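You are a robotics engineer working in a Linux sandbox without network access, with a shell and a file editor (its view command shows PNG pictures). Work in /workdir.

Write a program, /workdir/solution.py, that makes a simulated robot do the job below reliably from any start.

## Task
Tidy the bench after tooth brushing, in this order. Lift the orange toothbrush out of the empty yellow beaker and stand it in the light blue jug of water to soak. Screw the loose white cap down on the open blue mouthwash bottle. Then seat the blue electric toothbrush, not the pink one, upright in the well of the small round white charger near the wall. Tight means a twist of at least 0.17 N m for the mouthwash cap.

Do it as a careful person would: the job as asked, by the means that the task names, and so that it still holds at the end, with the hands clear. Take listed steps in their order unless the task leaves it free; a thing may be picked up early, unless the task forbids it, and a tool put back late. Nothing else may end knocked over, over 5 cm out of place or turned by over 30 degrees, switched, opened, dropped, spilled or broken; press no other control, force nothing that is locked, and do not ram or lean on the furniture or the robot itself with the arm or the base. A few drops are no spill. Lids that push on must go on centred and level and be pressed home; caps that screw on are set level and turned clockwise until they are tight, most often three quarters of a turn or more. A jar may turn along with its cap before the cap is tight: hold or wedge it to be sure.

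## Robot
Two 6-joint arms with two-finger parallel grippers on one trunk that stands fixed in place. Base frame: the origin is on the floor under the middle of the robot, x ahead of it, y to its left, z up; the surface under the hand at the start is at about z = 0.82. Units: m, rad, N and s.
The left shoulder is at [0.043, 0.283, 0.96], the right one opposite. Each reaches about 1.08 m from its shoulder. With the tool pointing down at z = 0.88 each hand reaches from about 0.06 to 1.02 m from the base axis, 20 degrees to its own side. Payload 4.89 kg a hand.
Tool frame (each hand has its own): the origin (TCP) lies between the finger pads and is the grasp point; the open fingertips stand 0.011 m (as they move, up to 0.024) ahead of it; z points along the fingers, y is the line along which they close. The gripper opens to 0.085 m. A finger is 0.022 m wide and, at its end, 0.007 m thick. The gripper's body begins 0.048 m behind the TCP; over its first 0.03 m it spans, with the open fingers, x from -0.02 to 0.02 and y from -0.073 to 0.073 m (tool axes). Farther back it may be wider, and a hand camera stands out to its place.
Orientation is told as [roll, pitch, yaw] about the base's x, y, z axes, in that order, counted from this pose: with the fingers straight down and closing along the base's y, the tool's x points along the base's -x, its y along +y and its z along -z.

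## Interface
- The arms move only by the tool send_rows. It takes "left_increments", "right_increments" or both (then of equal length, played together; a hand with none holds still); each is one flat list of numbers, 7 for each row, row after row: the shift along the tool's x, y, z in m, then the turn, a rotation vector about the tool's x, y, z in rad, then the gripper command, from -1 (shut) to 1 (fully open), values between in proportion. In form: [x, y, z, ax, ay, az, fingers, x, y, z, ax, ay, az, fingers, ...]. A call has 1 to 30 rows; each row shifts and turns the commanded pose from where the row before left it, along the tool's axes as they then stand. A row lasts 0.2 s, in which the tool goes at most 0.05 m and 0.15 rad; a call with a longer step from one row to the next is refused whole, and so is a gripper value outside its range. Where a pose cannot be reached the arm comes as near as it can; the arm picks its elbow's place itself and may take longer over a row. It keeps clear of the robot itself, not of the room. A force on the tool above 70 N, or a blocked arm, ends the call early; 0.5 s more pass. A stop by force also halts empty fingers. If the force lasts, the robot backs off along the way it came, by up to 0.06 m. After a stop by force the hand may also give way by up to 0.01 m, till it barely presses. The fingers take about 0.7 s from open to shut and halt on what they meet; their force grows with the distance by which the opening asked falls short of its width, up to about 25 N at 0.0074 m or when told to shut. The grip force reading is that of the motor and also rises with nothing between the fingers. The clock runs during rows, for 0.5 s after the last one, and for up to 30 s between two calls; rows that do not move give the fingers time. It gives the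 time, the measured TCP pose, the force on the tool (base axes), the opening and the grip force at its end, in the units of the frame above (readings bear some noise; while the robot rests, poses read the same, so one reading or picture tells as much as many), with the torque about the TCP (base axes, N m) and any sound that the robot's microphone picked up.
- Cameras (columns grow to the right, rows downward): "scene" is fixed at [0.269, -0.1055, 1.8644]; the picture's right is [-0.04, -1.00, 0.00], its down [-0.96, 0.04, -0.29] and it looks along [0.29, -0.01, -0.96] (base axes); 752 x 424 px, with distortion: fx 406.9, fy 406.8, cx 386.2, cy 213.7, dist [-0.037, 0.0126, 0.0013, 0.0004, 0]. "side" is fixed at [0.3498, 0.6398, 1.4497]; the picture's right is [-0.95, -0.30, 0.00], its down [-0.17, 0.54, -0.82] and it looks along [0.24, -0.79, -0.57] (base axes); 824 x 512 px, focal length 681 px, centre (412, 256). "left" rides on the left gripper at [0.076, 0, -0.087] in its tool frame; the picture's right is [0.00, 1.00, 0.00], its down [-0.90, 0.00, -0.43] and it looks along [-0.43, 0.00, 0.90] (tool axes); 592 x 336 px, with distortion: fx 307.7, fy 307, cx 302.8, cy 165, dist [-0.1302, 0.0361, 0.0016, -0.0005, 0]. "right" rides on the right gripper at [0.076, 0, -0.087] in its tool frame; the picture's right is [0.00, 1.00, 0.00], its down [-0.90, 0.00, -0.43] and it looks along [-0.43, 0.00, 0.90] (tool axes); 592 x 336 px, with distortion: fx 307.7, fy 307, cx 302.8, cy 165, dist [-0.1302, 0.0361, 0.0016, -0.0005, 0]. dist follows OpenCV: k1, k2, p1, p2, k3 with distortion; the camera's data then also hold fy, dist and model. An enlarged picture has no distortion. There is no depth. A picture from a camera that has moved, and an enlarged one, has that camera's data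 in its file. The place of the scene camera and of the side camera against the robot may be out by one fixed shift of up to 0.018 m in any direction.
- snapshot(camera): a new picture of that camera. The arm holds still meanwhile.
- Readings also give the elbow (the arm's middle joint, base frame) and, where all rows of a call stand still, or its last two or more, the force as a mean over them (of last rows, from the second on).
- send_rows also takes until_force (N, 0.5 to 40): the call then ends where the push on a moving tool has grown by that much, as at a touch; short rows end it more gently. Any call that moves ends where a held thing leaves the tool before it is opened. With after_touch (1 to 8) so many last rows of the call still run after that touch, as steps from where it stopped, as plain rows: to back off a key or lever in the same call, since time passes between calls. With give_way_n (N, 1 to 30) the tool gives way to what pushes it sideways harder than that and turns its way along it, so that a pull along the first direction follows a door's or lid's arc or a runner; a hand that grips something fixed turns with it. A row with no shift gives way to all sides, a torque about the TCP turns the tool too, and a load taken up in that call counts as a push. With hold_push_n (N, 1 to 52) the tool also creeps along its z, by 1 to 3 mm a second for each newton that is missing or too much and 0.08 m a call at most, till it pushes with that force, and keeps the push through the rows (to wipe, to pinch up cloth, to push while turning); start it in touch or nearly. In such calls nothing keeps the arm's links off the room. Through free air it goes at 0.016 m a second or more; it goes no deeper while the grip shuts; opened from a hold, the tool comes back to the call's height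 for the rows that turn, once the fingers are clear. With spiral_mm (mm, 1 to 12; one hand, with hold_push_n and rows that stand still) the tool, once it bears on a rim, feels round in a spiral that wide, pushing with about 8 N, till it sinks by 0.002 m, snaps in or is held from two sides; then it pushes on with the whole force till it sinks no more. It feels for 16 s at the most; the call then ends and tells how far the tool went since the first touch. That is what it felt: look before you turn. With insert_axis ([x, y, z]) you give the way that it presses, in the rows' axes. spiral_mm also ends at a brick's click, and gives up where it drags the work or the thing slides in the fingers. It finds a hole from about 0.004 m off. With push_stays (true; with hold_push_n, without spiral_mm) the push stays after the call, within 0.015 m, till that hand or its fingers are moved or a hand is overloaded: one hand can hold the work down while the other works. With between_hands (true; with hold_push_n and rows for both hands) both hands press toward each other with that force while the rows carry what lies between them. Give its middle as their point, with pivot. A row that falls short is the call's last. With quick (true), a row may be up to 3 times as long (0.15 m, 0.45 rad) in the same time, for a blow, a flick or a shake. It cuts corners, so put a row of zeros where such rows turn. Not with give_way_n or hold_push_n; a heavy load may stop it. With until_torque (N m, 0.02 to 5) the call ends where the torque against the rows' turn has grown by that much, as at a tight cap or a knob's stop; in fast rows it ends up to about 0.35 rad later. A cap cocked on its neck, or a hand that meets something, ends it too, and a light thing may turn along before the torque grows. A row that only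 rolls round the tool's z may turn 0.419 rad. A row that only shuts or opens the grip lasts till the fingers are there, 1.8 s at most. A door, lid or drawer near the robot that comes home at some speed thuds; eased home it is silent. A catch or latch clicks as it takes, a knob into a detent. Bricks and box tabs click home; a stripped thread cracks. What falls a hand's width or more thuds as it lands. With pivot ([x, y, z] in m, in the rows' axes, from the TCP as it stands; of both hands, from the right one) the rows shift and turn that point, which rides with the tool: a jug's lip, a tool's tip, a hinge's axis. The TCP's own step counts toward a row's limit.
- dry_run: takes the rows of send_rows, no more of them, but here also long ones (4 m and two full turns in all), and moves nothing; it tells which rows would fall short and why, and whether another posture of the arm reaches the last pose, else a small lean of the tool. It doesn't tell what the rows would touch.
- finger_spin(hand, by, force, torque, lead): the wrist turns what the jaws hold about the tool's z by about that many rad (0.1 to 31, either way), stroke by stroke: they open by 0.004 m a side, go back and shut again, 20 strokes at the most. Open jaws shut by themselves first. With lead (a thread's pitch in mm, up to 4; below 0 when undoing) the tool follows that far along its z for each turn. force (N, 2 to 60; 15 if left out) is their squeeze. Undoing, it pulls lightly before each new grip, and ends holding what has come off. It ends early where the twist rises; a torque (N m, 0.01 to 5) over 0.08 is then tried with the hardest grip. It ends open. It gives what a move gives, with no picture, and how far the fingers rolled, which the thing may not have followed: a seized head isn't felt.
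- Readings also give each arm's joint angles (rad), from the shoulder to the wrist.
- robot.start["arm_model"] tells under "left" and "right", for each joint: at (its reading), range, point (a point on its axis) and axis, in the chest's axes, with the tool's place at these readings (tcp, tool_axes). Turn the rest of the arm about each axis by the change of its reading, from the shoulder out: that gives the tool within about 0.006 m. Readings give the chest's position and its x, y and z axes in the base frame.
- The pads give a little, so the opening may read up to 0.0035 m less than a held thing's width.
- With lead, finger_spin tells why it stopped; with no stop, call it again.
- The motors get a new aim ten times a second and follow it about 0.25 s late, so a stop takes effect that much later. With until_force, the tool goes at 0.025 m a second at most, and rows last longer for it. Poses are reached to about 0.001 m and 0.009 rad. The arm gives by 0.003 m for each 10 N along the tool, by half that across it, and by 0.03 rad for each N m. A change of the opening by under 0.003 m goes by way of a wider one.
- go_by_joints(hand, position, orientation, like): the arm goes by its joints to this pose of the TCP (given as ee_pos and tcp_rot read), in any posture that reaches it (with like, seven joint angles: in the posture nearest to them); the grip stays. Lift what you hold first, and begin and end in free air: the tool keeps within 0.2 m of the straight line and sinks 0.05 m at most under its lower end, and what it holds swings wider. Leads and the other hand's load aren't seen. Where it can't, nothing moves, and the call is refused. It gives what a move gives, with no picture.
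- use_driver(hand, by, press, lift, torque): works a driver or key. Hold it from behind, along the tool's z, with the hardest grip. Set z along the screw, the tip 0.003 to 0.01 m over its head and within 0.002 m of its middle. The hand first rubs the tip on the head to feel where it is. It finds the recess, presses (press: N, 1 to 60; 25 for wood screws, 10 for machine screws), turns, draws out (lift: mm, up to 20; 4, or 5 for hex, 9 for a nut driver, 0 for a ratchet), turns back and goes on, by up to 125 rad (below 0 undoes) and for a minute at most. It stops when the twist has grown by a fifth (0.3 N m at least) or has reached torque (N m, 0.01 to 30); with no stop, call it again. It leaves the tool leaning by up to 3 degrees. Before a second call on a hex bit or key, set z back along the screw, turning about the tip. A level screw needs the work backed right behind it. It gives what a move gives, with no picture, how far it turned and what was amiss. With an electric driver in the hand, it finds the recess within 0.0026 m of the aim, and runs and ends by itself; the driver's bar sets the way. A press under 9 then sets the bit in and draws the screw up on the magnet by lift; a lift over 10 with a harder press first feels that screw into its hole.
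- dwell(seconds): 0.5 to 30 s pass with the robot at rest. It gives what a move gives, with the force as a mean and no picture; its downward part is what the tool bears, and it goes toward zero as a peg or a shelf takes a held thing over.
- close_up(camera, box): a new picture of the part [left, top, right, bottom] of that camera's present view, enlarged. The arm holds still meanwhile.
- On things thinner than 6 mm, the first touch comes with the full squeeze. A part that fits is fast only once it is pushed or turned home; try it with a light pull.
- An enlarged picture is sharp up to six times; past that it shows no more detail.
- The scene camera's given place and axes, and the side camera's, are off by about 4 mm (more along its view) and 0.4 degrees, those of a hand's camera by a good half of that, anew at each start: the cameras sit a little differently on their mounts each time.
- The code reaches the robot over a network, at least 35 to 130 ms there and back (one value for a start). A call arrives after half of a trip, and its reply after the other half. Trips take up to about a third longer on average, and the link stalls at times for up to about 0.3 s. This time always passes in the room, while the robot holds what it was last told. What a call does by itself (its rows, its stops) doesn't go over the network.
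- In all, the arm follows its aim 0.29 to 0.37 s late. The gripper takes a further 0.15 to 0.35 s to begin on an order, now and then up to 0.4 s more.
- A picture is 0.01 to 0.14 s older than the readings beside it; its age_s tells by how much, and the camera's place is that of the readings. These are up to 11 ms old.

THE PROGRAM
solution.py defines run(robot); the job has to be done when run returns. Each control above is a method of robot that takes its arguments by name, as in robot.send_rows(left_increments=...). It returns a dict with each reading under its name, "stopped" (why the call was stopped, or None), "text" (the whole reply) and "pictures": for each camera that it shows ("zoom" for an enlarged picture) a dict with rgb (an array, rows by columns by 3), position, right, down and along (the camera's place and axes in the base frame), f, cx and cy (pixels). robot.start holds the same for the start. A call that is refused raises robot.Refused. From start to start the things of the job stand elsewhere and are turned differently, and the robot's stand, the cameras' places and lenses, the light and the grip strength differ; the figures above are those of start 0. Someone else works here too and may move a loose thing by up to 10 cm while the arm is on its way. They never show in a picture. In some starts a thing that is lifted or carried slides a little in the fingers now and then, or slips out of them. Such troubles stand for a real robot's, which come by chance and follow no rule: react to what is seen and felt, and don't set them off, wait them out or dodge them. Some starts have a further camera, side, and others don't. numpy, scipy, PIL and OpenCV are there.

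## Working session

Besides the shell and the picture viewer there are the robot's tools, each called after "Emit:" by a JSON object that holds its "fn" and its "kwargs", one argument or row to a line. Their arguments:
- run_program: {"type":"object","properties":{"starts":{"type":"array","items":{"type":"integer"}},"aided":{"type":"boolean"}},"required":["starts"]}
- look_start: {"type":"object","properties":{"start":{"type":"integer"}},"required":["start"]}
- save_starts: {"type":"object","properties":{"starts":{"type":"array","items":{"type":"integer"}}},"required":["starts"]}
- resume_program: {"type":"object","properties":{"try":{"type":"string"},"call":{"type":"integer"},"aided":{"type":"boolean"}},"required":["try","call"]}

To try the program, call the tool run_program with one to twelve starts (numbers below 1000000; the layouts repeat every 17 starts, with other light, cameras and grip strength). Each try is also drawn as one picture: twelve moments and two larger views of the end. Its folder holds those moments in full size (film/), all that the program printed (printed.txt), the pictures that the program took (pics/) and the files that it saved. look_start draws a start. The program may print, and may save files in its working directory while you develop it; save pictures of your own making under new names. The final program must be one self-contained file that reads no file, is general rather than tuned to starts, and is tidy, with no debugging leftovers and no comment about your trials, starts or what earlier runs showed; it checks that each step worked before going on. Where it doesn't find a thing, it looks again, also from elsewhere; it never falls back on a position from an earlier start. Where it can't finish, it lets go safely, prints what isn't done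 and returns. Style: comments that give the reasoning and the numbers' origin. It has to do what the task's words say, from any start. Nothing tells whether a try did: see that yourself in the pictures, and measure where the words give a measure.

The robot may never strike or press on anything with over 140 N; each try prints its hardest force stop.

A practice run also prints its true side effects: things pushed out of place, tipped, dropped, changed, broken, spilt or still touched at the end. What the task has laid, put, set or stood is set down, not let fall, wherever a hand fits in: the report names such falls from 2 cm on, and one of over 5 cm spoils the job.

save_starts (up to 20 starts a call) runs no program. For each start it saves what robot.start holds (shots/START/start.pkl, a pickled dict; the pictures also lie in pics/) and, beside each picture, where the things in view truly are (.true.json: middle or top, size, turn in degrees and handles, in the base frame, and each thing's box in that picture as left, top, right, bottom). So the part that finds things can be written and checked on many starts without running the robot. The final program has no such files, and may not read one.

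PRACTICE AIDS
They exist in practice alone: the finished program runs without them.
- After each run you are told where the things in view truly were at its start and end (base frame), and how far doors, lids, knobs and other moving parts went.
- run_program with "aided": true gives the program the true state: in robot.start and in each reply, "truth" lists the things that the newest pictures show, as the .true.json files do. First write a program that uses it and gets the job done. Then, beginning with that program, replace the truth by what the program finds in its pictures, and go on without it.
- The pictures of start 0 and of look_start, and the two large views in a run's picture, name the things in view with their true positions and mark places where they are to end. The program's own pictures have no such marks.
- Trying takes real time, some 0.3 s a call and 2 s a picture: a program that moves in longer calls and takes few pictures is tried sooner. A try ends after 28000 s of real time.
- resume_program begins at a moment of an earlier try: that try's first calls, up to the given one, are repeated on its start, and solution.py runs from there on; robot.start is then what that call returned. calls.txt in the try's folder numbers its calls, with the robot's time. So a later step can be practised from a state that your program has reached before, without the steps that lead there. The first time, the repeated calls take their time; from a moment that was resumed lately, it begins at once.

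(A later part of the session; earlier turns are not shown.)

Emit:
{"fn": "run_program", "kwargs": {
  "starts": [500,501,502,503,504,505,506,507,508,509,510,511]
}}

```text
start 500: the program ran to its end; ended at 507 s after 351 calls; force stops 0; side effects: none; picture: runs/038_start500/film.png
truly, at the start (base frame, m): toothbrush middle [0.5, -0.072, 0.918], turned -90.0 degrees; jug top [0.481, -0.46, 0.824], turned 149.0 degrees; mouthwash bottle middle [0.574, 0.277, 0.874], turned 30.0 degrees; electric toothbrush middle [0.77, 0.2, 0.941], turned -90.0 degrees; toothbrush charger well top [1.026, 0.136, 0.834], turned 101.0 degrees; mouthwash cap middle [0.655, 0.22, 0.982], turned -90.0 degrees; beaker middle [0.5, -0.07, 0.865], turned -90.0 degrees; nail polish cap middle [0.65, -0.05, 0.858], turned -90.0 degrees; hand soap pump middle [0.654, 0.1, 0.975], slid to -0.0 (shut 0.0, open 0.012); mouthwash bottle middle [0.655, 0.22, 0.904], turned -90.0 degrees; nail polish bottle middle [0.65, -0.05, 0.837], turned -90.0 degrees; wax pot middle [0.69, -0.222, 0.864], turned -110.0 degrees; toothbrush key middle [0.753, 0.2, 0.92], slid to -0.0 (shut 0.0, open 0.003); gel nail tip middle [0.74, -0.033, 0.849], turned -90.0 degrees; gel nail tip middle [0.74, -0.014, 0.849], turned -90.0 degrees; hand soap bottle middle [0.665, 0.1, 0.886], turned -90.0 degrees
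truly, at the end (base frame, m): toothbrush middle [0.486, -0.455, 0.909], turned -146.0 degrees; mouthwash bottle middle [0.575, 0.277, 0.874], turned 31.0 degrees; electric toothbrush middle [1.028, 0.136, 0.955], turned -7.0 degrees; toothbrush charger well top [1.026, 0.136, 0.834], turned 101.0 degrees; water jug middle [0.467, -0.452, 0.895], turned 149.0 degrees
truly, parts that move: hand soap pump slides from 0 (shut) to 12 (open) mm: -0 at the start, -0 to -0 on the way, -0 at the end; toothbrush key slides from 0 (shut) to 3 (open) mm: -0 at the start, -0 to -0 on the way, -0 at the end; sun cream flip lid turns from 0 (shut) to 150 (open) degrees: -0 at the start, -0 to -0 on the way, -0 at the end; hand cream flip lid turns from 0 (shut) to 150 (open) degrees: -0 at the start, -0 to -0 on the way, -0 at the end; baby oil flip cap turns from 0 (shut) to 150 (open) degrees: -0 at the start, -0 to -0 on the way, -0 at the end; nail lamp key slides from 0 (shut) to 3 (open) mm: -0 at the start, -0 to -0 on the way, -0 at the end; makeup mirror head turns from 0 (shut) to 35 (open) degrees: -0 at the start, -0 to -0 on the way, -0 at the end; wax warmer dial turns from 0 (shut) to 180 (open) degrees: 0 at the start, 0 to 0 on the way, 0 at the end
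The cap is tight: it bore a twist of 0.26 N m.
The bench is tidy.

start 501: the program ran to its end; ended at 467 s after 354 calls; force stops 0; side effects: none; picture: runs/038_start501/film.png
truly, at the start (base frame, m): toothbrush middle [0.45, -0.022, 0.918], turned -90.0 degrees; mouthwash bottle middle [0.358, 0.179, 0.874], turned 93.0 degrees; electric toothbrush middle [0.72, 0.25, 0.941], turned -90.0 degrees; toothbrush charger well top [0.85, 0.227, 0.834], turned 176.0 degrees; mouthwash cap middle [0.605, 0.27, 0.982], turned -90.0 degrees; nail polish cap middle [0.6, 0.0, 0.858], turned -90.0 degrees; hand soap pump middle [0.604, 0.15, 0.975], slid to -0.0 (shut 0.0, open 0.012); beaker middle [0.45, -0.02, 0.865], turned -90.0 degrees; wax pot middle [0.64, -0.172, 0.864], turned -110.0 degrees; nail polish bottle middle [0.6, 0.0, 0.837], turned -90.0 degrees; mouthwash bottle middle [0.605, 0.27, 0.904], turned -90.0 degrees; gel nail tip middle [0.69, 0.017, 0.849], turned -90.0 degrees; gel nail tip middle [0.69, 0.036, 0.849], turned -90.0 degrees; gel nail tip middle [0.69, 0.055, 0.849], turned -90.0 degrees; toothbrush key middle [0.703, 0.25, 0.92], slid to -0.0 (shut 0.0, open 0.003); wax warmer dial middle [0.768, -0.145, 0.857], turned to 0.0 degrees (shut 0.0, open 180.0)
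truly, at the end (base frame, m): toothbrush middle [0.425, -0.416, 0.909], turned -121.0 degrees; mouthwash bottle middle [0.358, 0.179, 0.874], turned 94.0 degrees; electric toothbrush middle [0.851, 0.227, 0.955], turned -34.0 degrees; toothbrush charger well top [0.85, 0.227, 0.834], turned 176.0 degrees; water jug middle [0.402, -0.414, 0.895], turned 157.0 degrees; folded glasses middle [0.6, 0.62, 0.841], turned -85.0 degrees; towel tongs middle [0.572, -0.555, 0.828], turned -90.0 degrees; sprung arm of the tongs middle [0.598, -0.57, 0.828], turned to 12.0 degrees (shut 0.0, open 12.0)
truly, parts that move: hand soap pump slides from 0 (shut) to 12 (open) mm: -0 at the start, -0 to -0 on the way, -0 at the end; toothbrush key slides from 0 (shut) to 3 (open) mm: -0 at the start, -0 to -0 on the way, -0 at the end; wax warmer dial turns from 0 (shut) to 180 (open) degrees: 0 at the start, 0 to 0 on the way, 0 at the end; sprung arm of the tongs turns from 0 (shut) to 12 (open) degrees: 12 at the start, 12 to 12 on the way, 12 at the end; nail lamp key slides from 0 (shut) to 3 (open) mm: -0 at the start, -0 to -0 on the way, -0 at the end; baby oil flip cap turns from 0 (shut) to 150 (open) degrees: -0 at the start, -0 to -0 on the way, -0 at the end; sun cream flip lid turns from 0 (shut) to 150 (open) degrees: -0 at the start, -0 to -0 on the way, -0 at the end; hand cream flip lid turns from 0 (shut) to 150 (open) degrees: -0 at the start, -0 to -0 on the way, -0 at the end
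The cap is tight: it bore a twist of 0.29 N m.
The bench is tidy.

start 502: the program ran to its end; ended at 461 s after 339 calls; force stops 0; side effects: none; picture: runs/038_start502/film.png
truly, at the start (base frame, m): toothbrush middle [0.5, -0.072, 0.918], turned -90.0 degrees; jug top [0.477, -0.501, 0.824], turned -43.0 degrees; mouthwash bottle middle [0.46, 0.249, 0.874], turned 67.0 degrees; electric toothbrush middle [0.77, 0.2, 0.941], turned -90.0 degrees; toothbrush charger well top [0.925, 0.175, 0.834], turned -90.0 degrees; mouthwash cap middle [0.655, 0.22, 0.982], turned -90.0 degrees; beaker middle [0.5, -0.07, 0.865], turned -90.0 degrees; nail polish cap middle [0.65, -0.05, 0.858], turned -90.0 degrees; hand soap pump middle [0.654, 0.1, 0.975], slid to -0.0 (shut 0.0, open 0.012); mouthwash bottle middle [0.655, 0.22, 0.904], turned -90.0 degrees; nail polish bottle middle [0.65, -0.05, 0.837], turned -90.0 degrees; wax pot middle [0.69, -0.222, 0.864], turned -110.0 degrees; gel nail tip middle [0.74, -0.033, 0.849], turned -90.0 degrees; toothbrush key middle [0.753, 0.2, 0.92], slid to -0.0 (shut 0.0, open 0.003); gel nail tip middle [0.74, -0.014, 0.849], turned -90.0 degrees; hand soap bottle middle [0.665, 0.1, 0.886], turned -90.0 degrees
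truly, at the end (base frame, m): toothbrush middle [0.484, -0.498, 0.909], turned -143.0 degrees; mouthwash bottle middle [0.461, 0.248, 0.874], turned 68.0 degrees; electric toothbrush middle [0.926, 0.176, 0.955], turned -16.0 degrees; toothbrush charger well top [0.925, 0.175, 0.834], turned -90.0 degrees; water jug middle [0.489, -0.512, 0.895], turned -42.0 degrees
truly, parts that move: hand soap pump slides from 0 (shut) to 12 (open) mm: -0 at the start, -0 to -0 on the way, -0 at the end; toothbrush key slides from 0 (shut) to 3 (open) mm: -0 at the start, -0 to -0 on the way, -0 at the end; sun cream flip lid turns from 0 (shut) to 150 (open) degrees: -0 at the start, -0 to -0 on the way, -0 at the end; hand cream flip lid turns from 0 (shut) to 150 (open) degrees: -0 at the start, -0 to -0 on the way, -0 at the end; baby oil flip cap turns from 0 (shut) to 150 (open) degrees: -0 at the start, -0 to -0 on the way, -0 at the end; nail lamp key slides from 0 (shut) to 3 (open) mm: -0 at the start, -0 to -0 on the way, -0 at the end; makeup mirror head turns from 0 (shut) to 35 (open) degrees: -0 at the start, -0 to -0 on the way, -0 at the end; wax warmer dial turns from 0 (shut) to 180 (open) degrees: 0 at the start, 0 to 0 on the way, 0 at the end
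The cap is tight: it bore a twist of 0.28 N m.
The bench is tidy.

start 503: the program ran to its end; ended at 456 s after 350 calls; force stops 0; side effects: none; picture: runs/038_start503/film.png
truly, at the start (base frame, m): toothbrush middle [0.45, -0.072, 0.918], turned -90.0 degrees; mouthwash bottle middle [0.35, 0.037, 0.874], turned 12.0 degrees; electric toothbrush middle [0.72, 0.2, 0.941], turned -90.0 degrees; toothbrush charger well top [0.812, 0.176, 0.834], turned -119.0 degrees; mouthwash cap middle [0.605, 0.22, 0.982], turned -90.0 degrees; hand soap pump middle [0.604, 0.1, 0.975], slid to -0.0 (shut 0.0, open 0.012); mouthwash bottle middle [0.605, 0.22, 0.904], turned -90.0 degrees; toothbrush key middle [0.703, 0.2, 0.92], slid to -0.0 (shut 0.0, open 0.003); toothbrush key middle [0.703, 0.135, 0.92], slid to -0.0 (shut 0.0, open 0.003); hand soap bottle middle [0.615, 0.1, 0.886], turned -90.0 degrees; water jug middle [0.428, -0.408, 0.895], turned 3.0 degrees; beaker middle [0.45, -0.07, 0.865], turned -90.0 degrees; wax pot middle [0.64, -0.222, 0.864], turned -110.0 degrees; nail polish cap middle [0.6, -0.05, 0.858], turned -90.0 degrees; lipstick cap middle [0.59, -0.42, 0.871], turned -90.0 degrees; makeup sponge middle [0.605, -0.35, 0.834]
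truly, at the end (base frame, m): toothbrush middle [0.413, -0.402, 0.909], turned -122.0 degrees; mouthwash bottle middle [0.351, 0.037, 0.874], turned 12.0 degrees; electric toothbrush middle [0.811, 0.177, 0.955], turned -56.0 degrees; toothbrush charger well top [0.812, 0.176, 0.834], turned -119.0 degrees; water jug middle [0.428, -0.408, 0.895], turned 3.0 degrees; folded glasses middle [0.6, 0.57, 0.841], turned -85.0 degrees; towel tongs middle [0.572, -0.605, 0.828], turned -90.0 degrees; lipstick cap middle [0.59, -0.42, 0.871], turned -90.0 degrees
truly, parts that move: hand soap pump slides from 0 (shut) to 12 (open) mm: -0 at the start, -0 to -0 on the way, -0 at the end; toothbrush key slides from 0 (shut) to 3 (open) mm: -0 at the start, -0 to -0 on the way, -0 at the end; wax warmer dial turns from 0 (shut) to 180 (open) degrees: 0 at the start, 0 to 0 on the way, 0 at the end; sprung arm of the tongs turns from 0 (shut) to 12 (open) degrees: 12 at the start, 12 to 12 on the way, 12 at the end; sun cream flip lid turns from 0 (shut) to 150 (open) degrees: -0 at the start, -0 to -0 on the way, -0 at the end; nail lamp key slides from 0 (shut) to 3 (open) mm: -0 at the start, -0 to -0 on the way, -0 at the end; hand cream flip lid turns from 0 (shut) to 150 (open) degrees: -0 at the start, -0 to -0 on the way, -0 at the end; makeup mirror head turns from 0 (shut) to 35 (open) degrees: -0 at the start, -0 to -0 on the way, -0 at the end
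The cap is tight: it bore a twist of 0.27 N m.
The bench is tidy.

start 504: the program ran to its end; ended at 478 s after 345 calls; force stops 0; side effects: none; picture: runs/038_start504/film.png
truly, at the start (base frame, m): toothbrush middle [0.45, -0.072, 0.918], turned -90.0 degrees; mouthwash bottle middle [0.602, 0.3, 0.874], turned -122.0 degrees; electric toothbrush middle [0.72, 0.2, 0.941], turned -90.0 degrees; toothbrush charger well top [0.875, 0.175, 0.834], turned -90.0 degrees; mouthwash cap middle [0.605, 0.22, 0.982], turned -90.0 degrees; mouthwash bottle middle [0.605, 0.22, 0.904], turned -90.0 degrees; toothbrush key middle [0.703, 0.2, 0.92], slid to -0.0 (shut 0.0, open 0.003); hand soap pump middle [0.604, 0.1, 0.975], slid to -0.0 (shut 0.0, open 0.012); water jug middle [0.437, -0.281, 0.895], turned 177.0 degrees; nail polish cap middle [0.6, -0.05, 0.858], turned -90.0 degrees; beaker middle [0.45, -0.07, 0.865], turned -90.0 degrees; toothbrush key middle [0.703, 0.135, 0.92], slid to -0.0 (shut 0.0, open 0.003); wax pot middle [0.64, -0.222, 0.864], turned -110.0 degrees; nail polish bottle middle [0.6, -0.05, 0.837], turned -90.0 degrees; steamer nozzle middle [0.911, 0.305, 1.056], turned to -0.0 degrees (shut 0.0, open 45.0); comb middle [0.715, 0.46, 0.822], turned -82.0 degrees
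truly, at the end (base frame, m): toothbrush middle [0.46, -0.279, 0.909], turned -139.0 degrees; mouthwash bottle middle [0.602, 0.299, 0.874], turned -122.0 degrees; electric toothbrush middle [0.877, 0.174, 0.955], turned -15.0 degrees; toothbrush charger well top [0.875, 0.175, 0.834], turned -90.0 degrees; towel tongs middle [0.572, -0.605, 0.828], turned -90.0 degrees; folded glasses middle [0.6, 0.57, 0.841], turned -85.0 degrees; lipstick cap middle [0.59, -0.42, 0.871], turned -90.0 degrees
truly, parts that move: toothbrush key slides from 0 (shut) to 3 (open) mm: -0 at the start, -0 to -0 on the way, -0 at the end; hand soap pump slides from 0 (shut) to 12 (open) mm: -0 at the start, -0 to -0 on the way, -0 at the end; steamer nozzle turns from 0 (shut) to 45 (open) degrees: -0 at the start, -0 to -0 on the way, -0 at the end; wax warmer dial turns from 0 (shut) to 180 (open) degrees: 0 at the start, 0 to 0 on the way, 0 at the end; sprung arm of the tongs turns from 0 (shut) to 12 (open) degrees: 12 at the start, 12 to 12 on the way, 12 at the end; sun cream flip lid turns from 0 (shut) to 150 (open) degrees: -0 at the start, -0 to -0 on the way, -0 at the end; baby oil flip cap turns from 0 (shut) to 150 (open) degrees: -0 at the start, -0 to -0 on the way, -0 at the end; hand cream flip lid turns from 0 (shut) to 150 (open) degrees: -0 at the start, -0 to -0 on the way, -0 at the end
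The cap is tight: it bore a twist of 0.28 N m.
The bench is tidy.

start 505: the program ran to its end; ended at 512 s after 350 calls; force stops 0; side effects: none; picture: runs/038_start505/film.png
truly, at the start (base frame, m): toothbrush middle [0.45, -0.022, 0.918], turned -90.0 degrees; mouthwash bottle middle [0.382, 0.408, 0.874], turned 112.0 degrees; electric toothbrush middle [0.72, 0.25, 0.941], turned -90.0 degrees; toothbrush charger well top [0.85, 0.223, 0.834], turned -98.0 degrees; mouthwash cap middle [0.605, 0.27, 0.982], turned -90.0 degrees; mouthwash bottle middle [0.605, 0.27, 0.904], turned -90.0 degrees; hand soap pump middle [0.604, 0.15, 0.975], slid to -0.0 (shut 0.0, open 0.012); water jug middle [0.491, -0.21, 0.895], turned -74.0 degrees; toothbrush key middle [0.703, 0.25, 0.92], slid to -0.0 (shut 0.0, open 0.003); beaker middle [0.45, -0.02, 0.865], turned -90.0 degrees; nail polish cap middle [0.6, 0.0, 0.858], turned -90.0 degrees; toothbrush key middle [0.703, 0.185, 0.92], slid to -0.0 (shut 0.0, open 0.003); nail polish bottle middle [0.6, 0.0, 0.837], turned -90.0 degrees; hand soap bottle middle [0.615, 0.15, 0.886], turned -90.0 degrees; steamer nozzle middle [0.911, 0.355, 1.056], turned to -0.0 degrees (shut 0.0, open 45.0); electric toothbrush middle [0.72, 0.185, 0.941], turned -90.0 degrees
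truly, at the end (base frame, m): toothbrush middle [0.495, -0.193, 0.909], turned -137.0 degrees; mouthwash bottle middle [0.379, 0.414, 0.874], turned 118.0 degrees; electric toothbrush middle [0.851, 0.224, 0.955], turned -34.0 degrees; toothbrush charger well top [0.85, 0.223, 0.834], turned -98.0 degrees; mouthwash cap middle [0.379, 0.414, 0.923], turned 8.0 degrees; folded glasses middle [0.6, 0.62, 0.841], turned -85.0 degrees; towel tongs middle [0.572, -0.555, 0.828], turned -90.0 degrees; sprung arm of the tongs middle [0.598, -0.57, 0.828], turned to 12.0 degrees (shut 0.0, open 12.0)
truly, parts that move: hand soap pump slides from 0 (shut) to 12 (open) mm: -0 at the start, -0 to -0 on the way, -0 at the end; toothbrush key slides from 0 (shut) to 3 (open) mm: -0 at the start, -0 to -0 on the way, -0 at the end; steamer nozzle turns from 0 (shut) to 45 (open) degrees: -0 at the start, -0 to -0 on the way, -0 at the end; sprung arm of the tongs turns from 0 (shut) to 12 (open) degrees: 12 at the start, 12 to 12 on the way, 12 at the end; nail lamp key slides from 0 (shut) to 3 (open) mm: -0 at the start, -0 to -0 on the way, -0 at the end; baby oil flip cap turns from 0 (shut) to 150 (open) degrees: -0 at the start, -0 to -0 on the way, -0 at the end; sun cream flip lid turns from 0 (shut) to 150 (open) degrees: -0 at the start, -0 to -0 on the way, -0 at the end; hand cream flip lid turns from 0 (shut) to 150 (open) degrees: -0 at the start, -0 to -0 on the way, -0 at the end
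The cap is tight: it bore a twist of 0.28 N m.
The bench is tidy.

start 506: the program ran to its end; ended at 509 s after 350 calls; force stops 0; side effects: none; picture: runs/038_start506/film.png
truly, at the start (base frame, m): toothbrush middle [0.45, -0.072, 0.918], turned -90.0 degrees; mouthwash bottle middle [0.528, 0.195, 0.874], turned 159.0 degrees; electric toothbrush middle [0.72, 0.2, 0.941], turned -90.0 degrees; toothbrush charger well top [0.819, 0.171, 0.834], turned -163.0 degrees; mouthwash cap middle [0.605, 0.22, 0.982], turned -90.0 degrees; toothbrush key middle [0.703, 0.2, 0.92], slid to -0.0 (shut 0.0, open 0.003); steamer nozzle middle [0.911, 0.305, 1.056], turned to -0.0 degrees (shut 0.0, open 45.0); mouthwash bottle middle [0.605, 0.22, 0.904], turned -90.0 degrees; toothbrush key middle [0.703, 0.135, 0.92], slid to -0.0 (shut 0.0, open 0.003); hand soap pump middle [0.604, 0.1, 0.975], slid to -0.0 (shut 0.0, open 0.012); steamer switch middle [0.781, 0.31, 0.836], turned to -9.0 degrees (shut -9.0, open 9.0); UV start key middle [0.792, 0.455, 0.865], slid to -0.0 (shut 0.0, open 0.003); comb middle [0.715, 0.46, 0.822], turned -82.0 degrees; electric toothbrush middle [0.72, 0.135, 0.941], turned -90.0 degrees; beaker middle [0.45, -0.07, 0.865], turned -90.0 degrees; facial steamer middle [0.869, 0.305, 0.927], turned -90.0 degrees
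truly, at the end (base frame, m): toothbrush middle [0.398, -0.349, 0.908], turned 21.0 degrees; mouthwash bottle middle [0.526, 0.195, 0.874], turned 159.0 degrees; electric toothbrush middle [0.819, 0.171, 0.955], turned -63.0 degrees; toothbrush charger well top [0.819, 0.171, 0.834], turned -163.0 degrees; water jug middle [0.393, -0.359, 0.895], turned -141.0 degrees; folded glasses middle [0.6, 0.57, 0.841], turned -85.0 degrees; towel tongs middle [0.572, -0.605, 0.828], turned -90.0 degrees; lipstick cap middle [0.59, -0.42, 0.871], turned -90.0 degrees
truly, parts that move: toothbrush key slides from 0 (shut) to 3 (open) mm: -0 at the start, -0 to -0 on the way, -0 at the end; steamer nozzle turns from 0 (shut) to 45 (open) degrees: -0 at the start, -0 to -0 on the way, -0 at the end; hand soap pump slides from 0 (shut) to 12 (open) mm: -0 at the start, -0 to -0 on the way, -0 at the end; steamer switch turns from -9 (shut) to 9 (open) degrees: -9 at the start, -9 to -9 on the way, -9 at the end; UV start key slides from 0 (shut) to 3 (open) mm: -0 at the start, -0 to -0 on the way, -0 at the end; sprung arm of the tongs turns from 0 (shut) to 12 (open) degrees: 12 at the start, 12 to 12 on the way, 12 at the end; sun cream flip lid turns from 0 (shut) to 150 (open) degrees: -0 at the start, -0 to -0 on the way, -0 at the end; nail lamp key slides from 0 (shut) to 3 (open) mm: -0 at the start, -0 to -0 on the way, -0 at the end
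The cap is tight: it bore a twist of 0.29 N m.
The bench is tidy.

start 507: the program ran to its end; ended at 535 s after 351 calls; force stops 0; side effects: none; picture: runs/038_start507/film.png
truly, at the start (base frame, m): toothbrush middle [0.5, -0.072, 0.918], turned -90.0 degrees; mouthwash bottle middle [0.363, 0.284, 0.874], turned -146.0 degrees; electric toothbrush middle [0.77, 0.2, 0.941], turned -90.0 degrees; toothbrush charger well top [0.925, 0.175, 0.834], turned -90.0 degrees; mouthwash cap middle [0.655, 0.22, 0.982], turned -90.0 degrees; hand soap pump middle [0.654, 0.1, 0.975], slid to -0.0 (shut 0.0, open 0.012); nail polish cap middle [0.65, -0.05, 0.858], turned -90.0 degrees; mouthwash bottle middle [0.655, 0.22, 0.904], turned -90.0 degrees; beaker middle [0.5, -0.07, 0.865], turned -90.0 degrees; water jug middle [0.443, -0.28, 0.895], turned 14.0 degrees; wax pot middle [0.69, -0.222, 0.864], turned -110.0 degrees; toothbrush key middle [0.753, 0.2, 0.92], slid to -0.0 (shut 0.0, open 0.003); nail polish bottle middle [0.65, -0.05, 0.837], turned -90.0 degrees; toothbrush key middle [0.753, 0.135, 0.92], slid to -0.0 (shut 0.0, open 0.003); makeup sponge middle [0.655, -0.35, 0.834]; lipstick cap middle [0.64, -0.42, 0.871], turned -90.0 degrees
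truly, at the end (base frame, m): toothbrush middle [0.434, -0.281, 0.909], turned -151.0 degrees; mouthwash bottle middle [0.362, 0.283, 0.874], turned -146.0 degrees; electric toothbrush middle [0.925, 0.174, 0.955], turned -23.0 degrees; toothbrush charger well top [0.925, 0.175, 0.834], turned -90.0 degrees; mouthwash cap middle [0.362, 0.283, 0.923], turned 10.0 degrees
truly, parts that move: hand soap pump slides from 0 (shut) to 12 (open) mm: -0 at the start, -0 to -0 on the way, -0 at the end; toothbrush key slides from 0 (shut) to 3 (open) mm: -0 at the start, -0 to -0 on the way, -0 at the end; wax warmer dial turns from 0 (shut) to 180 (open) degrees: 0 at the start, 0 to 0 on the way, 0 at the end; nail lamp key slides from 0 (shut) to 3 (open) mm: -0 at the start, -0 to -0 on the way, -0 at the end; makeup mirror head turns from 0 (shut) to 35 (open) degrees: -0 at the start, -0 to -0 on the way, -0 at the end; straightener arm turns from -9 (shut) to 0 (open) degrees: -9 at the start, -9 to -9 on the way, -9 at the end; sprung arm of the tongs turns from 0 (shut) to 12 (open) degrees: 12 at the start, 12 to 12 on the way, 12 at the end; steamer nozzle turns from 0 (shut) to 45 (open) degrees: -0 at the start, -0 to -0 on the way, -0 at the end
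The cap is tight: it bore a twist of 0.25 N m.
The bench is tidy.

start 508: the program ran to its end; ended at 492 s after 350 calls; force stops 0; side effects: none; picture: runs/038_start508/film.png
truly, at the start (base frame, m): toothbrush middle [0.5, -0.072, 0.918], turned -90.0 degrees; mouthwash bottle middle [0.531, 0.423, 0.874], turned 110.0 degrees; electric toothbrush middle [0.77, 0.2, 0.941], turned -90.0 degrees; toothbrush charger well top [0.909, 0.179, 0.834], turned 124.0 degrees; mouthwash cap middle [0.655, 0.22, 0.982], turned -90.0 degrees; mouthwash bottle middle [0.655, 0.22, 0.904], turned -90.0 degrees; toothbrush key middle [0.753, 0.2, 0.92], slid to -0.0 (shut 0.0, open 0.003); hand soap pump middle [0.654, 0.1, 0.975], slid to -0.0 (shut 0.0, open 0.012); beaker middle [0.5, -0.07, 0.865], turned -90.0 degrees; nail polish cap middle [0.65, -0.05, 0.858], turned -90.0 degrees; toothbrush key middle [0.753, 0.135, 0.92], slid to -0.0 (shut 0.0, open 0.003); folded glasses middle [0.65, 0.57, 0.841], turned -85.0 degrees; wax pot middle [0.69, -0.222, 0.864], turned -110.0 degrees; comb middle [0.765, 0.46, 0.822], turned -82.0 degrees; nail polish bottle middle [0.65, -0.05, 0.837], turned -90.0 degrees; UV start key middle [0.842, 0.455, 0.865], slid to -0.0 (shut 0.0, open 0.003)
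truly, at the end (base frame, m): toothbrush middle [0.454, -0.445, 0.909], turned -139.0 degrees; mouthwash bottle middle [0.532, 0.422, 0.874], turned 110.0 degrees; electric toothbrush middle [0.909, 0.181, 0.955], turned -26.0 degrees; toothbrush charger well top [0.909, 0.179, 0.834], turned 124.0 degrees; water jug middle [0.465, -0.457, 0.895], turned -19.0 degrees; mouthwash cap middle [0.532, 0.422, 0.923], turned 9.0 degrees
truly, parts that move: toothbrush key slides from 0 (shut) to 3 (open) mm: -0 at the start, -0 to -0 on the way, -0 at the end; hand soap pump slides from 0 (shut) to 12 (open) mm: -0 at the start, -0 to -0 on the way, -0 at the end; UV start key slides from 0 (shut) to 3 (open) mm: -0 at the start, -0 to -0 on the way, -0 at the end; wax warmer dial turns from 0 (shut) to 180 (open) degrees: 0 at the start, 0 to 0 on the way, 0 at the end; sun cream flip lid turns from 0 (shut) to 150 (open) degrees: -0 at the start, -0 to -0 on the way, -0 at the end; hand cream flip lid turns from 0 (shut) to 150 (open) degrees: -0 at the start, -0 to -0 on the way, -0 at the end; baby oil flip cap turns from 0 (shut) to 150 (open) degrees: -0 at the start, -0 to -0 on the way, -0 at the end; nail lamp key slides from 0 (shut) to 3 (open) mm: -0 at the start, -0 to -0 on the way, -0 at the end
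The cap is tight: it bore a twist of 0.26 N m.
The bench is tidy.

start 509: the program ran to its end; ended at 526 s after 364 calls; force stops 0; side effects: none; picture: runs/038_start509/film.png
truly, at the start (base frame, m): toothbrush middle [0.5, -0.122, 0.918], turned -90.0 degrees; mouthwash bottle middle [0.603, 0.287, 0.874], turned 1.0 degrees; electric toothbrush middle [0.77, 0.15, 0.941], turned -90.0 degrees; toothbrush charger well top [0.866, 0.126, 0.834], turned -171.0 degrees; mouthwash cap middle [0.655, 0.17, 0.982], turned -90.0 degrees; mouthwash bottle middle [0.655, 0.17, 0.904], turned -90.0 degrees; beaker middle [0.5, -0.12, 0.865], turned -90.0 degrees; hand soap pump middle [0.654, 0.05, 0.975], slid to -0.0 (shut 0.0, open 0.012); nail polish cap middle [0.65, -0.1, 0.858], turned -90.0 degrees; nail polish bottle middle [0.65, -0.1, 0.837], turned -90.0 degrees; toothbrush key middle [0.753, 0.15, 0.92], slid to -0.0 (shut 0.0, open 0.003); water jug middle [0.466, -0.394, 0.895], turned -56.0 degrees; wax pot middle [0.69, -0.272, 0.864], turned -110.0 degrees; hand soap bottle middle [0.665, 0.05, 0.886], turned -90.0 degrees; mouthwash cap middle [0.47, 0.03, 0.829], turned -90.0 degrees; toothbrush key middle [0.753, 0.085, 0.92], slid to -0.0 (shut 0.0, open 0.003)
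truly, at the end (base frame, m): toothbrush middle [0.463, -0.376, 0.909], turned -120.0 degrees; mouthwash bottle middle [0.603, 0.287, 0.874], turned 3.0 degrees; electric toothbrush middle [0.868, 0.125, 0.955], turned -59.0 degrees; toothbrush charger well top [0.866, 0.126, 0.834], turned -171.0 degrees; water jug middle [0.466, -0.394, 0.895], turned -56.0 degrees
truly, parts that move: hand soap pump slides from 0 (shut) to 12 (open) mm: -0 at the start, -0 to -0 on the way, -0 at the end; toothbrush key slides from 0 (shut) to 3 (open) mm: -0 at the start, -0 to -0 on the way, -0 at the end; hand cream flip lid turns from 0 (shut) to 150 (open) degrees: -0 at the start, -0 to -0 on the way, -0 at the end; sun cream flip lid turns from 0 (shut) to 150 (open) degrees: -0 at the start, -0 to -0 on the way, -0 at the end; nail lamp key slides from 0 (shut) to 3 (open) mm: -0 at the start, -0 to -0 on the way, -0 at the end; makeup mirror head turns from 0 (shut) to 35 (open) degrees: -0 at the start, -0 to -0 on the way, -0 at the end; straightener arm turns from -9 (shut) to 0 (open) degrees: -9 at the start, -9 to -9 on the way, -9 at the end; steamer nozzle turns from 0 (shut) to 45 (open) degrees: -0 at the start, -0 to -0 on the way, -0 at the end
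The cap is tight: it bore a twist of 0.27 N m.
The bench is tidy.

start 510: the program ran to its end; ended at 491 s after 351 calls; force stops 0; side effects: none; picture: runs/038_start510/film.png
truly, at the start (base frame, m): toothbrush middle [0.45, -0.072, 0.918], turned -90.0 degrees; mouthwash bottle middle [0.536, 0.096, 0.874], turned -167.0 degrees; electric toothbrush middle [0.72, 0.2, 0.941], turned -90.0 degrees; toothbrush charger well top [0.823, 0.167, 0.834], turned -73.0 degrees; mouthwash cap middle [0.605, 0.22, 0.982], turned -90.0 degrees; hand soap pump middle [0.604, 0.1, 0.975], slid to -0.0 (shut 0.0, open 0.012); mouthwash bottle middle [0.605, 0.22, 0.904], turned -90.0 degrees; beaker middle [0.45, -0.07, 0.865], turned -90.0 degrees; nail polish cap middle [0.6, -0.05, 0.858], turned -90.0 degrees; wax pot middle [0.64, -0.222, 0.864], turned -110.0 degrees; toothbrush key middle [0.703, 0.2, 0.92], slid to -0.0 (shut 0.0, open 0.003); toothbrush key middle [0.703, 0.135, 0.92], slid to -0.0 (shut 0.0, open 0.003); hand soap bottle middle [0.615, 0.1, 0.886], turned -90.0 degrees; nail polish bottle middle [0.6, -0.05, 0.837], turned -90.0 degrees; water jug middle [0.439, -0.427, 0.895], turned -67.0 degrees; makeup sponge middle [0.605, -0.35, 0.834]
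truly, at the end (base frame, m): toothbrush middle [0.44, -0.408, 0.909], turned -121.0 degrees; mouthwash bottle middle [0.535, 0.095, 0.874], turned -168.0 degrees; electric toothbrush middle [0.821, 0.168, 0.955], turned -56.0 degrees; toothbrush charger well top [0.823, 0.167, 0.834], turned -73.0 degrees; water jug middle [0.439, -0.427, 0.895], turned -67.0 degrees; towel tongs middle [0.572, -0.605, 0.828], turned -90.0 degrees; folded glasses middle [0.6, 0.57, 0.841], turned -85.0 degrees; lipstick cap middle [0.59, -0.42, 0.871], turned -90.0 degrees; sprung arm of the tongs middle [0.598, -0.62, 0.828], turned to 12.0 degrees (shut 0.0, open 12.0)
truly, parts that move: hand soap pump slides from 0 (shut) to 12 (open) mm: -0 at the start, -0 to -0 on the way, -0 at the end; toothbrush key slides from 0 (shut) to 3 (open) mm: -0 at the start, -0 to -0 on the way, -0 at the end; wax warmer dial turns from 0 (shut) to 180 (open) degrees: 0 at the start, 0 to 0 on the way, 0 at the end; sprung arm of the tongs turns from 0 (shut) to 12 (open) degrees: 12 at the start, 12 to 12 on the way, 12 at the end; sun cream flip lid turns from 0 (shut) to 150 (open) degrees: -0 at the start, -0 to -0 on the way, -0 at the end; nail lamp key slides from 0 (shut) to 3 (open) mm: -0 at the start, -0 to -0 on the way, -0 at the end; hand cream flip lid turns from 0 (shut) to 150 (open) degrees: -0 at the start, -0 to -0 on the way, -0 at the end; makeup mirror head turns from 0 (shut) to 35 (open) degrees: -0 at the start, -0 to -0 on the way, -0 at the end
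The cap is tight: it bore a twist of 0.30 N m.
The bench is tidy.

start 511: the program ran to its end; ended at 463 s after 334 calls; force stops 0; side effects: none; picture: runs/038_start511/film.png
truly, at the start (base frame, m): toothbrush middle [0.45, -0.122, 0.918], turned -90.0 degrees; mouthwash bottle middle [0.337, 0.166, 0.874], turned -31.0 degrees; electric toothbrush middle [0.72, 0.15, 0.941], turned -90.0 degrees; toothbrush charger well top [0.841, 0.112, 0.834], turned -84.0 degrees; mouthwash cap middle [0.605, 0.17, 0.982], turned -90.0 degrees; mouthwash bottle middle [0.605, 0.17, 0.904], turned -90.0 degrees; makeup mirror head middle [0.878, -0.42, 1.03], turned to -0.0 degrees (shut 0.0, open 35.0); hand soap pump middle [0.604, 0.05, 0.975], slid to -0.0 (shut 0.0, open 0.012); wax pot middle [0.64, -0.272, 0.864], turned -110.0 degrees; face cream lid middle [0.73, -0.42, 0.866], turned -90.0 degrees; wax warmer dial middle [0.768, -0.245, 0.857], turned to 0.0 degrees (shut 0.0, open 180.0); toothbrush key middle [0.703, 0.15, 0.92], slid to -0.0 (shut 0.0, open 0.003); makeup sponge middle [0.605, -0.4, 0.834]; lipstick cap middle [0.59, -0.47, 0.871], turned -90.0 degrees; face cream jar middle [0.73, -0.42, 0.844], turned -90.0 degrees; nail polish cap middle [0.6, -0.1, 0.858], turned -90.0 degrees
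truly, at the end (base frame, m): toothbrush middle [0.35, -0.483, 0.909], turned 1.0 degrees; mouthwash bottle middle [0.336, 0.166, 0.874], turned -31.0 degrees; electric toothbrush middle [0.84, 0.112, 0.955], turned -49.0 degrees; toothbrush charger well top [0.841, 0.112, 0.834], turned -84.0 degrees; water jug middle [0.355, -0.471, 0.895], turned 101.0 degrees; lipstick cap middle [0.59, -0.47, 0.871], turned -90.0 degrees; towel tongs middle [0.572, -0.655, 0.828], turned -90.0 degrees; folded glasses middle [0.6, 0.52, 0.841], turned -85.0 degrees
truly, parts that move: makeup mirror head turns from 0 (shut) to 35 (open) degrees: -0 at the start, -0 to -0 on the way, -0 at the end; hand soap pump slides from 0 (shut) to 12 (open) mm: -0 at the start, -0 to -0 on the way, -0 at the end; wax warmer dial turns from 0 (shut) to 180 (open) degrees: 0 at the start, 0 to 0 on the way, 0 at the end; toothbrush key slides from 0 (shut) to 3 (open) mm: -0 at the start, -0 to -0 on the way, -0 at the end; nail lamp key slides from 0 (shut) to 3 (open) mm: -0 at the start, -0 to -0 on the way, -0 at the end; sun cream flip lid turns from 0 (shut) to 150 (open) degrees: -0 at the start, -0 to -0 on the way, -0 at the end; hand cream flip lid turns from 0 (shut) to 150 (open) degrees: -0 at the start, -0 to -0 on the way, -0 at the end; hand cream flip lid turns from 0 (shut) to 150 (open) degrees: -0 at the start, -0 to -0 on the way, -0 at the end
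The cap is tight: it bore a twist of 0.31 N m.
The bench is tidy.
```

```bash
cd /workdir; cat tools/capview.py; python3 tools/capview.py 038 500:.575,.277 501:.358,.179 502:.461,.248 503:.351,.037 504:.602,.299 505:.379,.414 506:.526,.195 507:.362,.283 508:.532,.422 509:.603,.287 510:.535,.095 511:.336,.166
```

```text
"""capview.py RUN start:x,y ... : crops of the bottle from the program's own pictures after capping, and the last film frame"""
import sys,glob,json,numpy as np,cv2
run=sys.argv[1]; tiles=[]
for a in sys.argv[2:]:
    s,xy=a.split(':'); x,y=map(float,xy.split(',')); d=f'runs/{run}_start{s}'
    files=sorted(glob.glob(d+'/pics/*.png'))
    # pictures of the last step: from the last gap in numbering of > 35 on
    n=[int(f.split('/')[-1].split('_')[0]) for f in files]; o=np.argsort(n); files=[files[i] for i in o]; n=np.array(n)[o]
    k=np.nonzero(np.diff(n)>35)[0]; files=files[k[-1]+1:] if len(k) else files[-8:]
    best=[]
    for f in files:
        c=json.load(open(f[:-4]+'.json')); R=np.array([c['right'],c['down'],c['along']]); p=R@(np.array([x,y,.905])-c['position'])
        if p[2]<.05: continue
        u=p[:2]/p[2]; 
        if u@u>1.4: continue
        if c.get('dist'): u=u*(1+c['dist'][0]*(u@u)+c['dist'][1]*(u@u)**2)
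        px=u*c['f']+[c['cx'],c['cy']]; im=cv2.imread(f); r=int(c['f']*.06/p[2])
        if 10<px[0]<im.shape[1]-10 and 10<px[1]<im.shape[0]-10:
            t=cv2.getRectSubPix(im,(2*r,2*r),tuple(px)); hsv=cv2.cvtColor(t,cv2.COLOR_BGR2HSV)
            blue=((abs(hsv[...,0].astype(int)-95)<10)&(hsv[...,1]>70)).mean()
            best.append((r*min(blue,.05),cv2.resize(t,(200,200),interpolation=cv2.INTER_CUBIC)))
    t=max(best,key=lambda b:b[0])[1] if best else np.zeros((200,200,3),np.uint8)
    last=cv2.imread(sorted(glob.glob(d+'/film/*.png'))[-1])[20:270,160:400]
    t=np.hstack([t,cv2.resize(last,(192,200),interpolation=cv2.INTER_AREA)]); cv2.putText(t,s,(4,16),0,.6,(0,255,255),2); tiles.append(t)
while len(tiles)%3: tiles.append(np.zeros_like(tiles[0]))
cv2.imwrite('out/capview.png',np.vstack([np.hstack(tiles[i:i+3]) for i in range(0,len(tiles),3)]))
```

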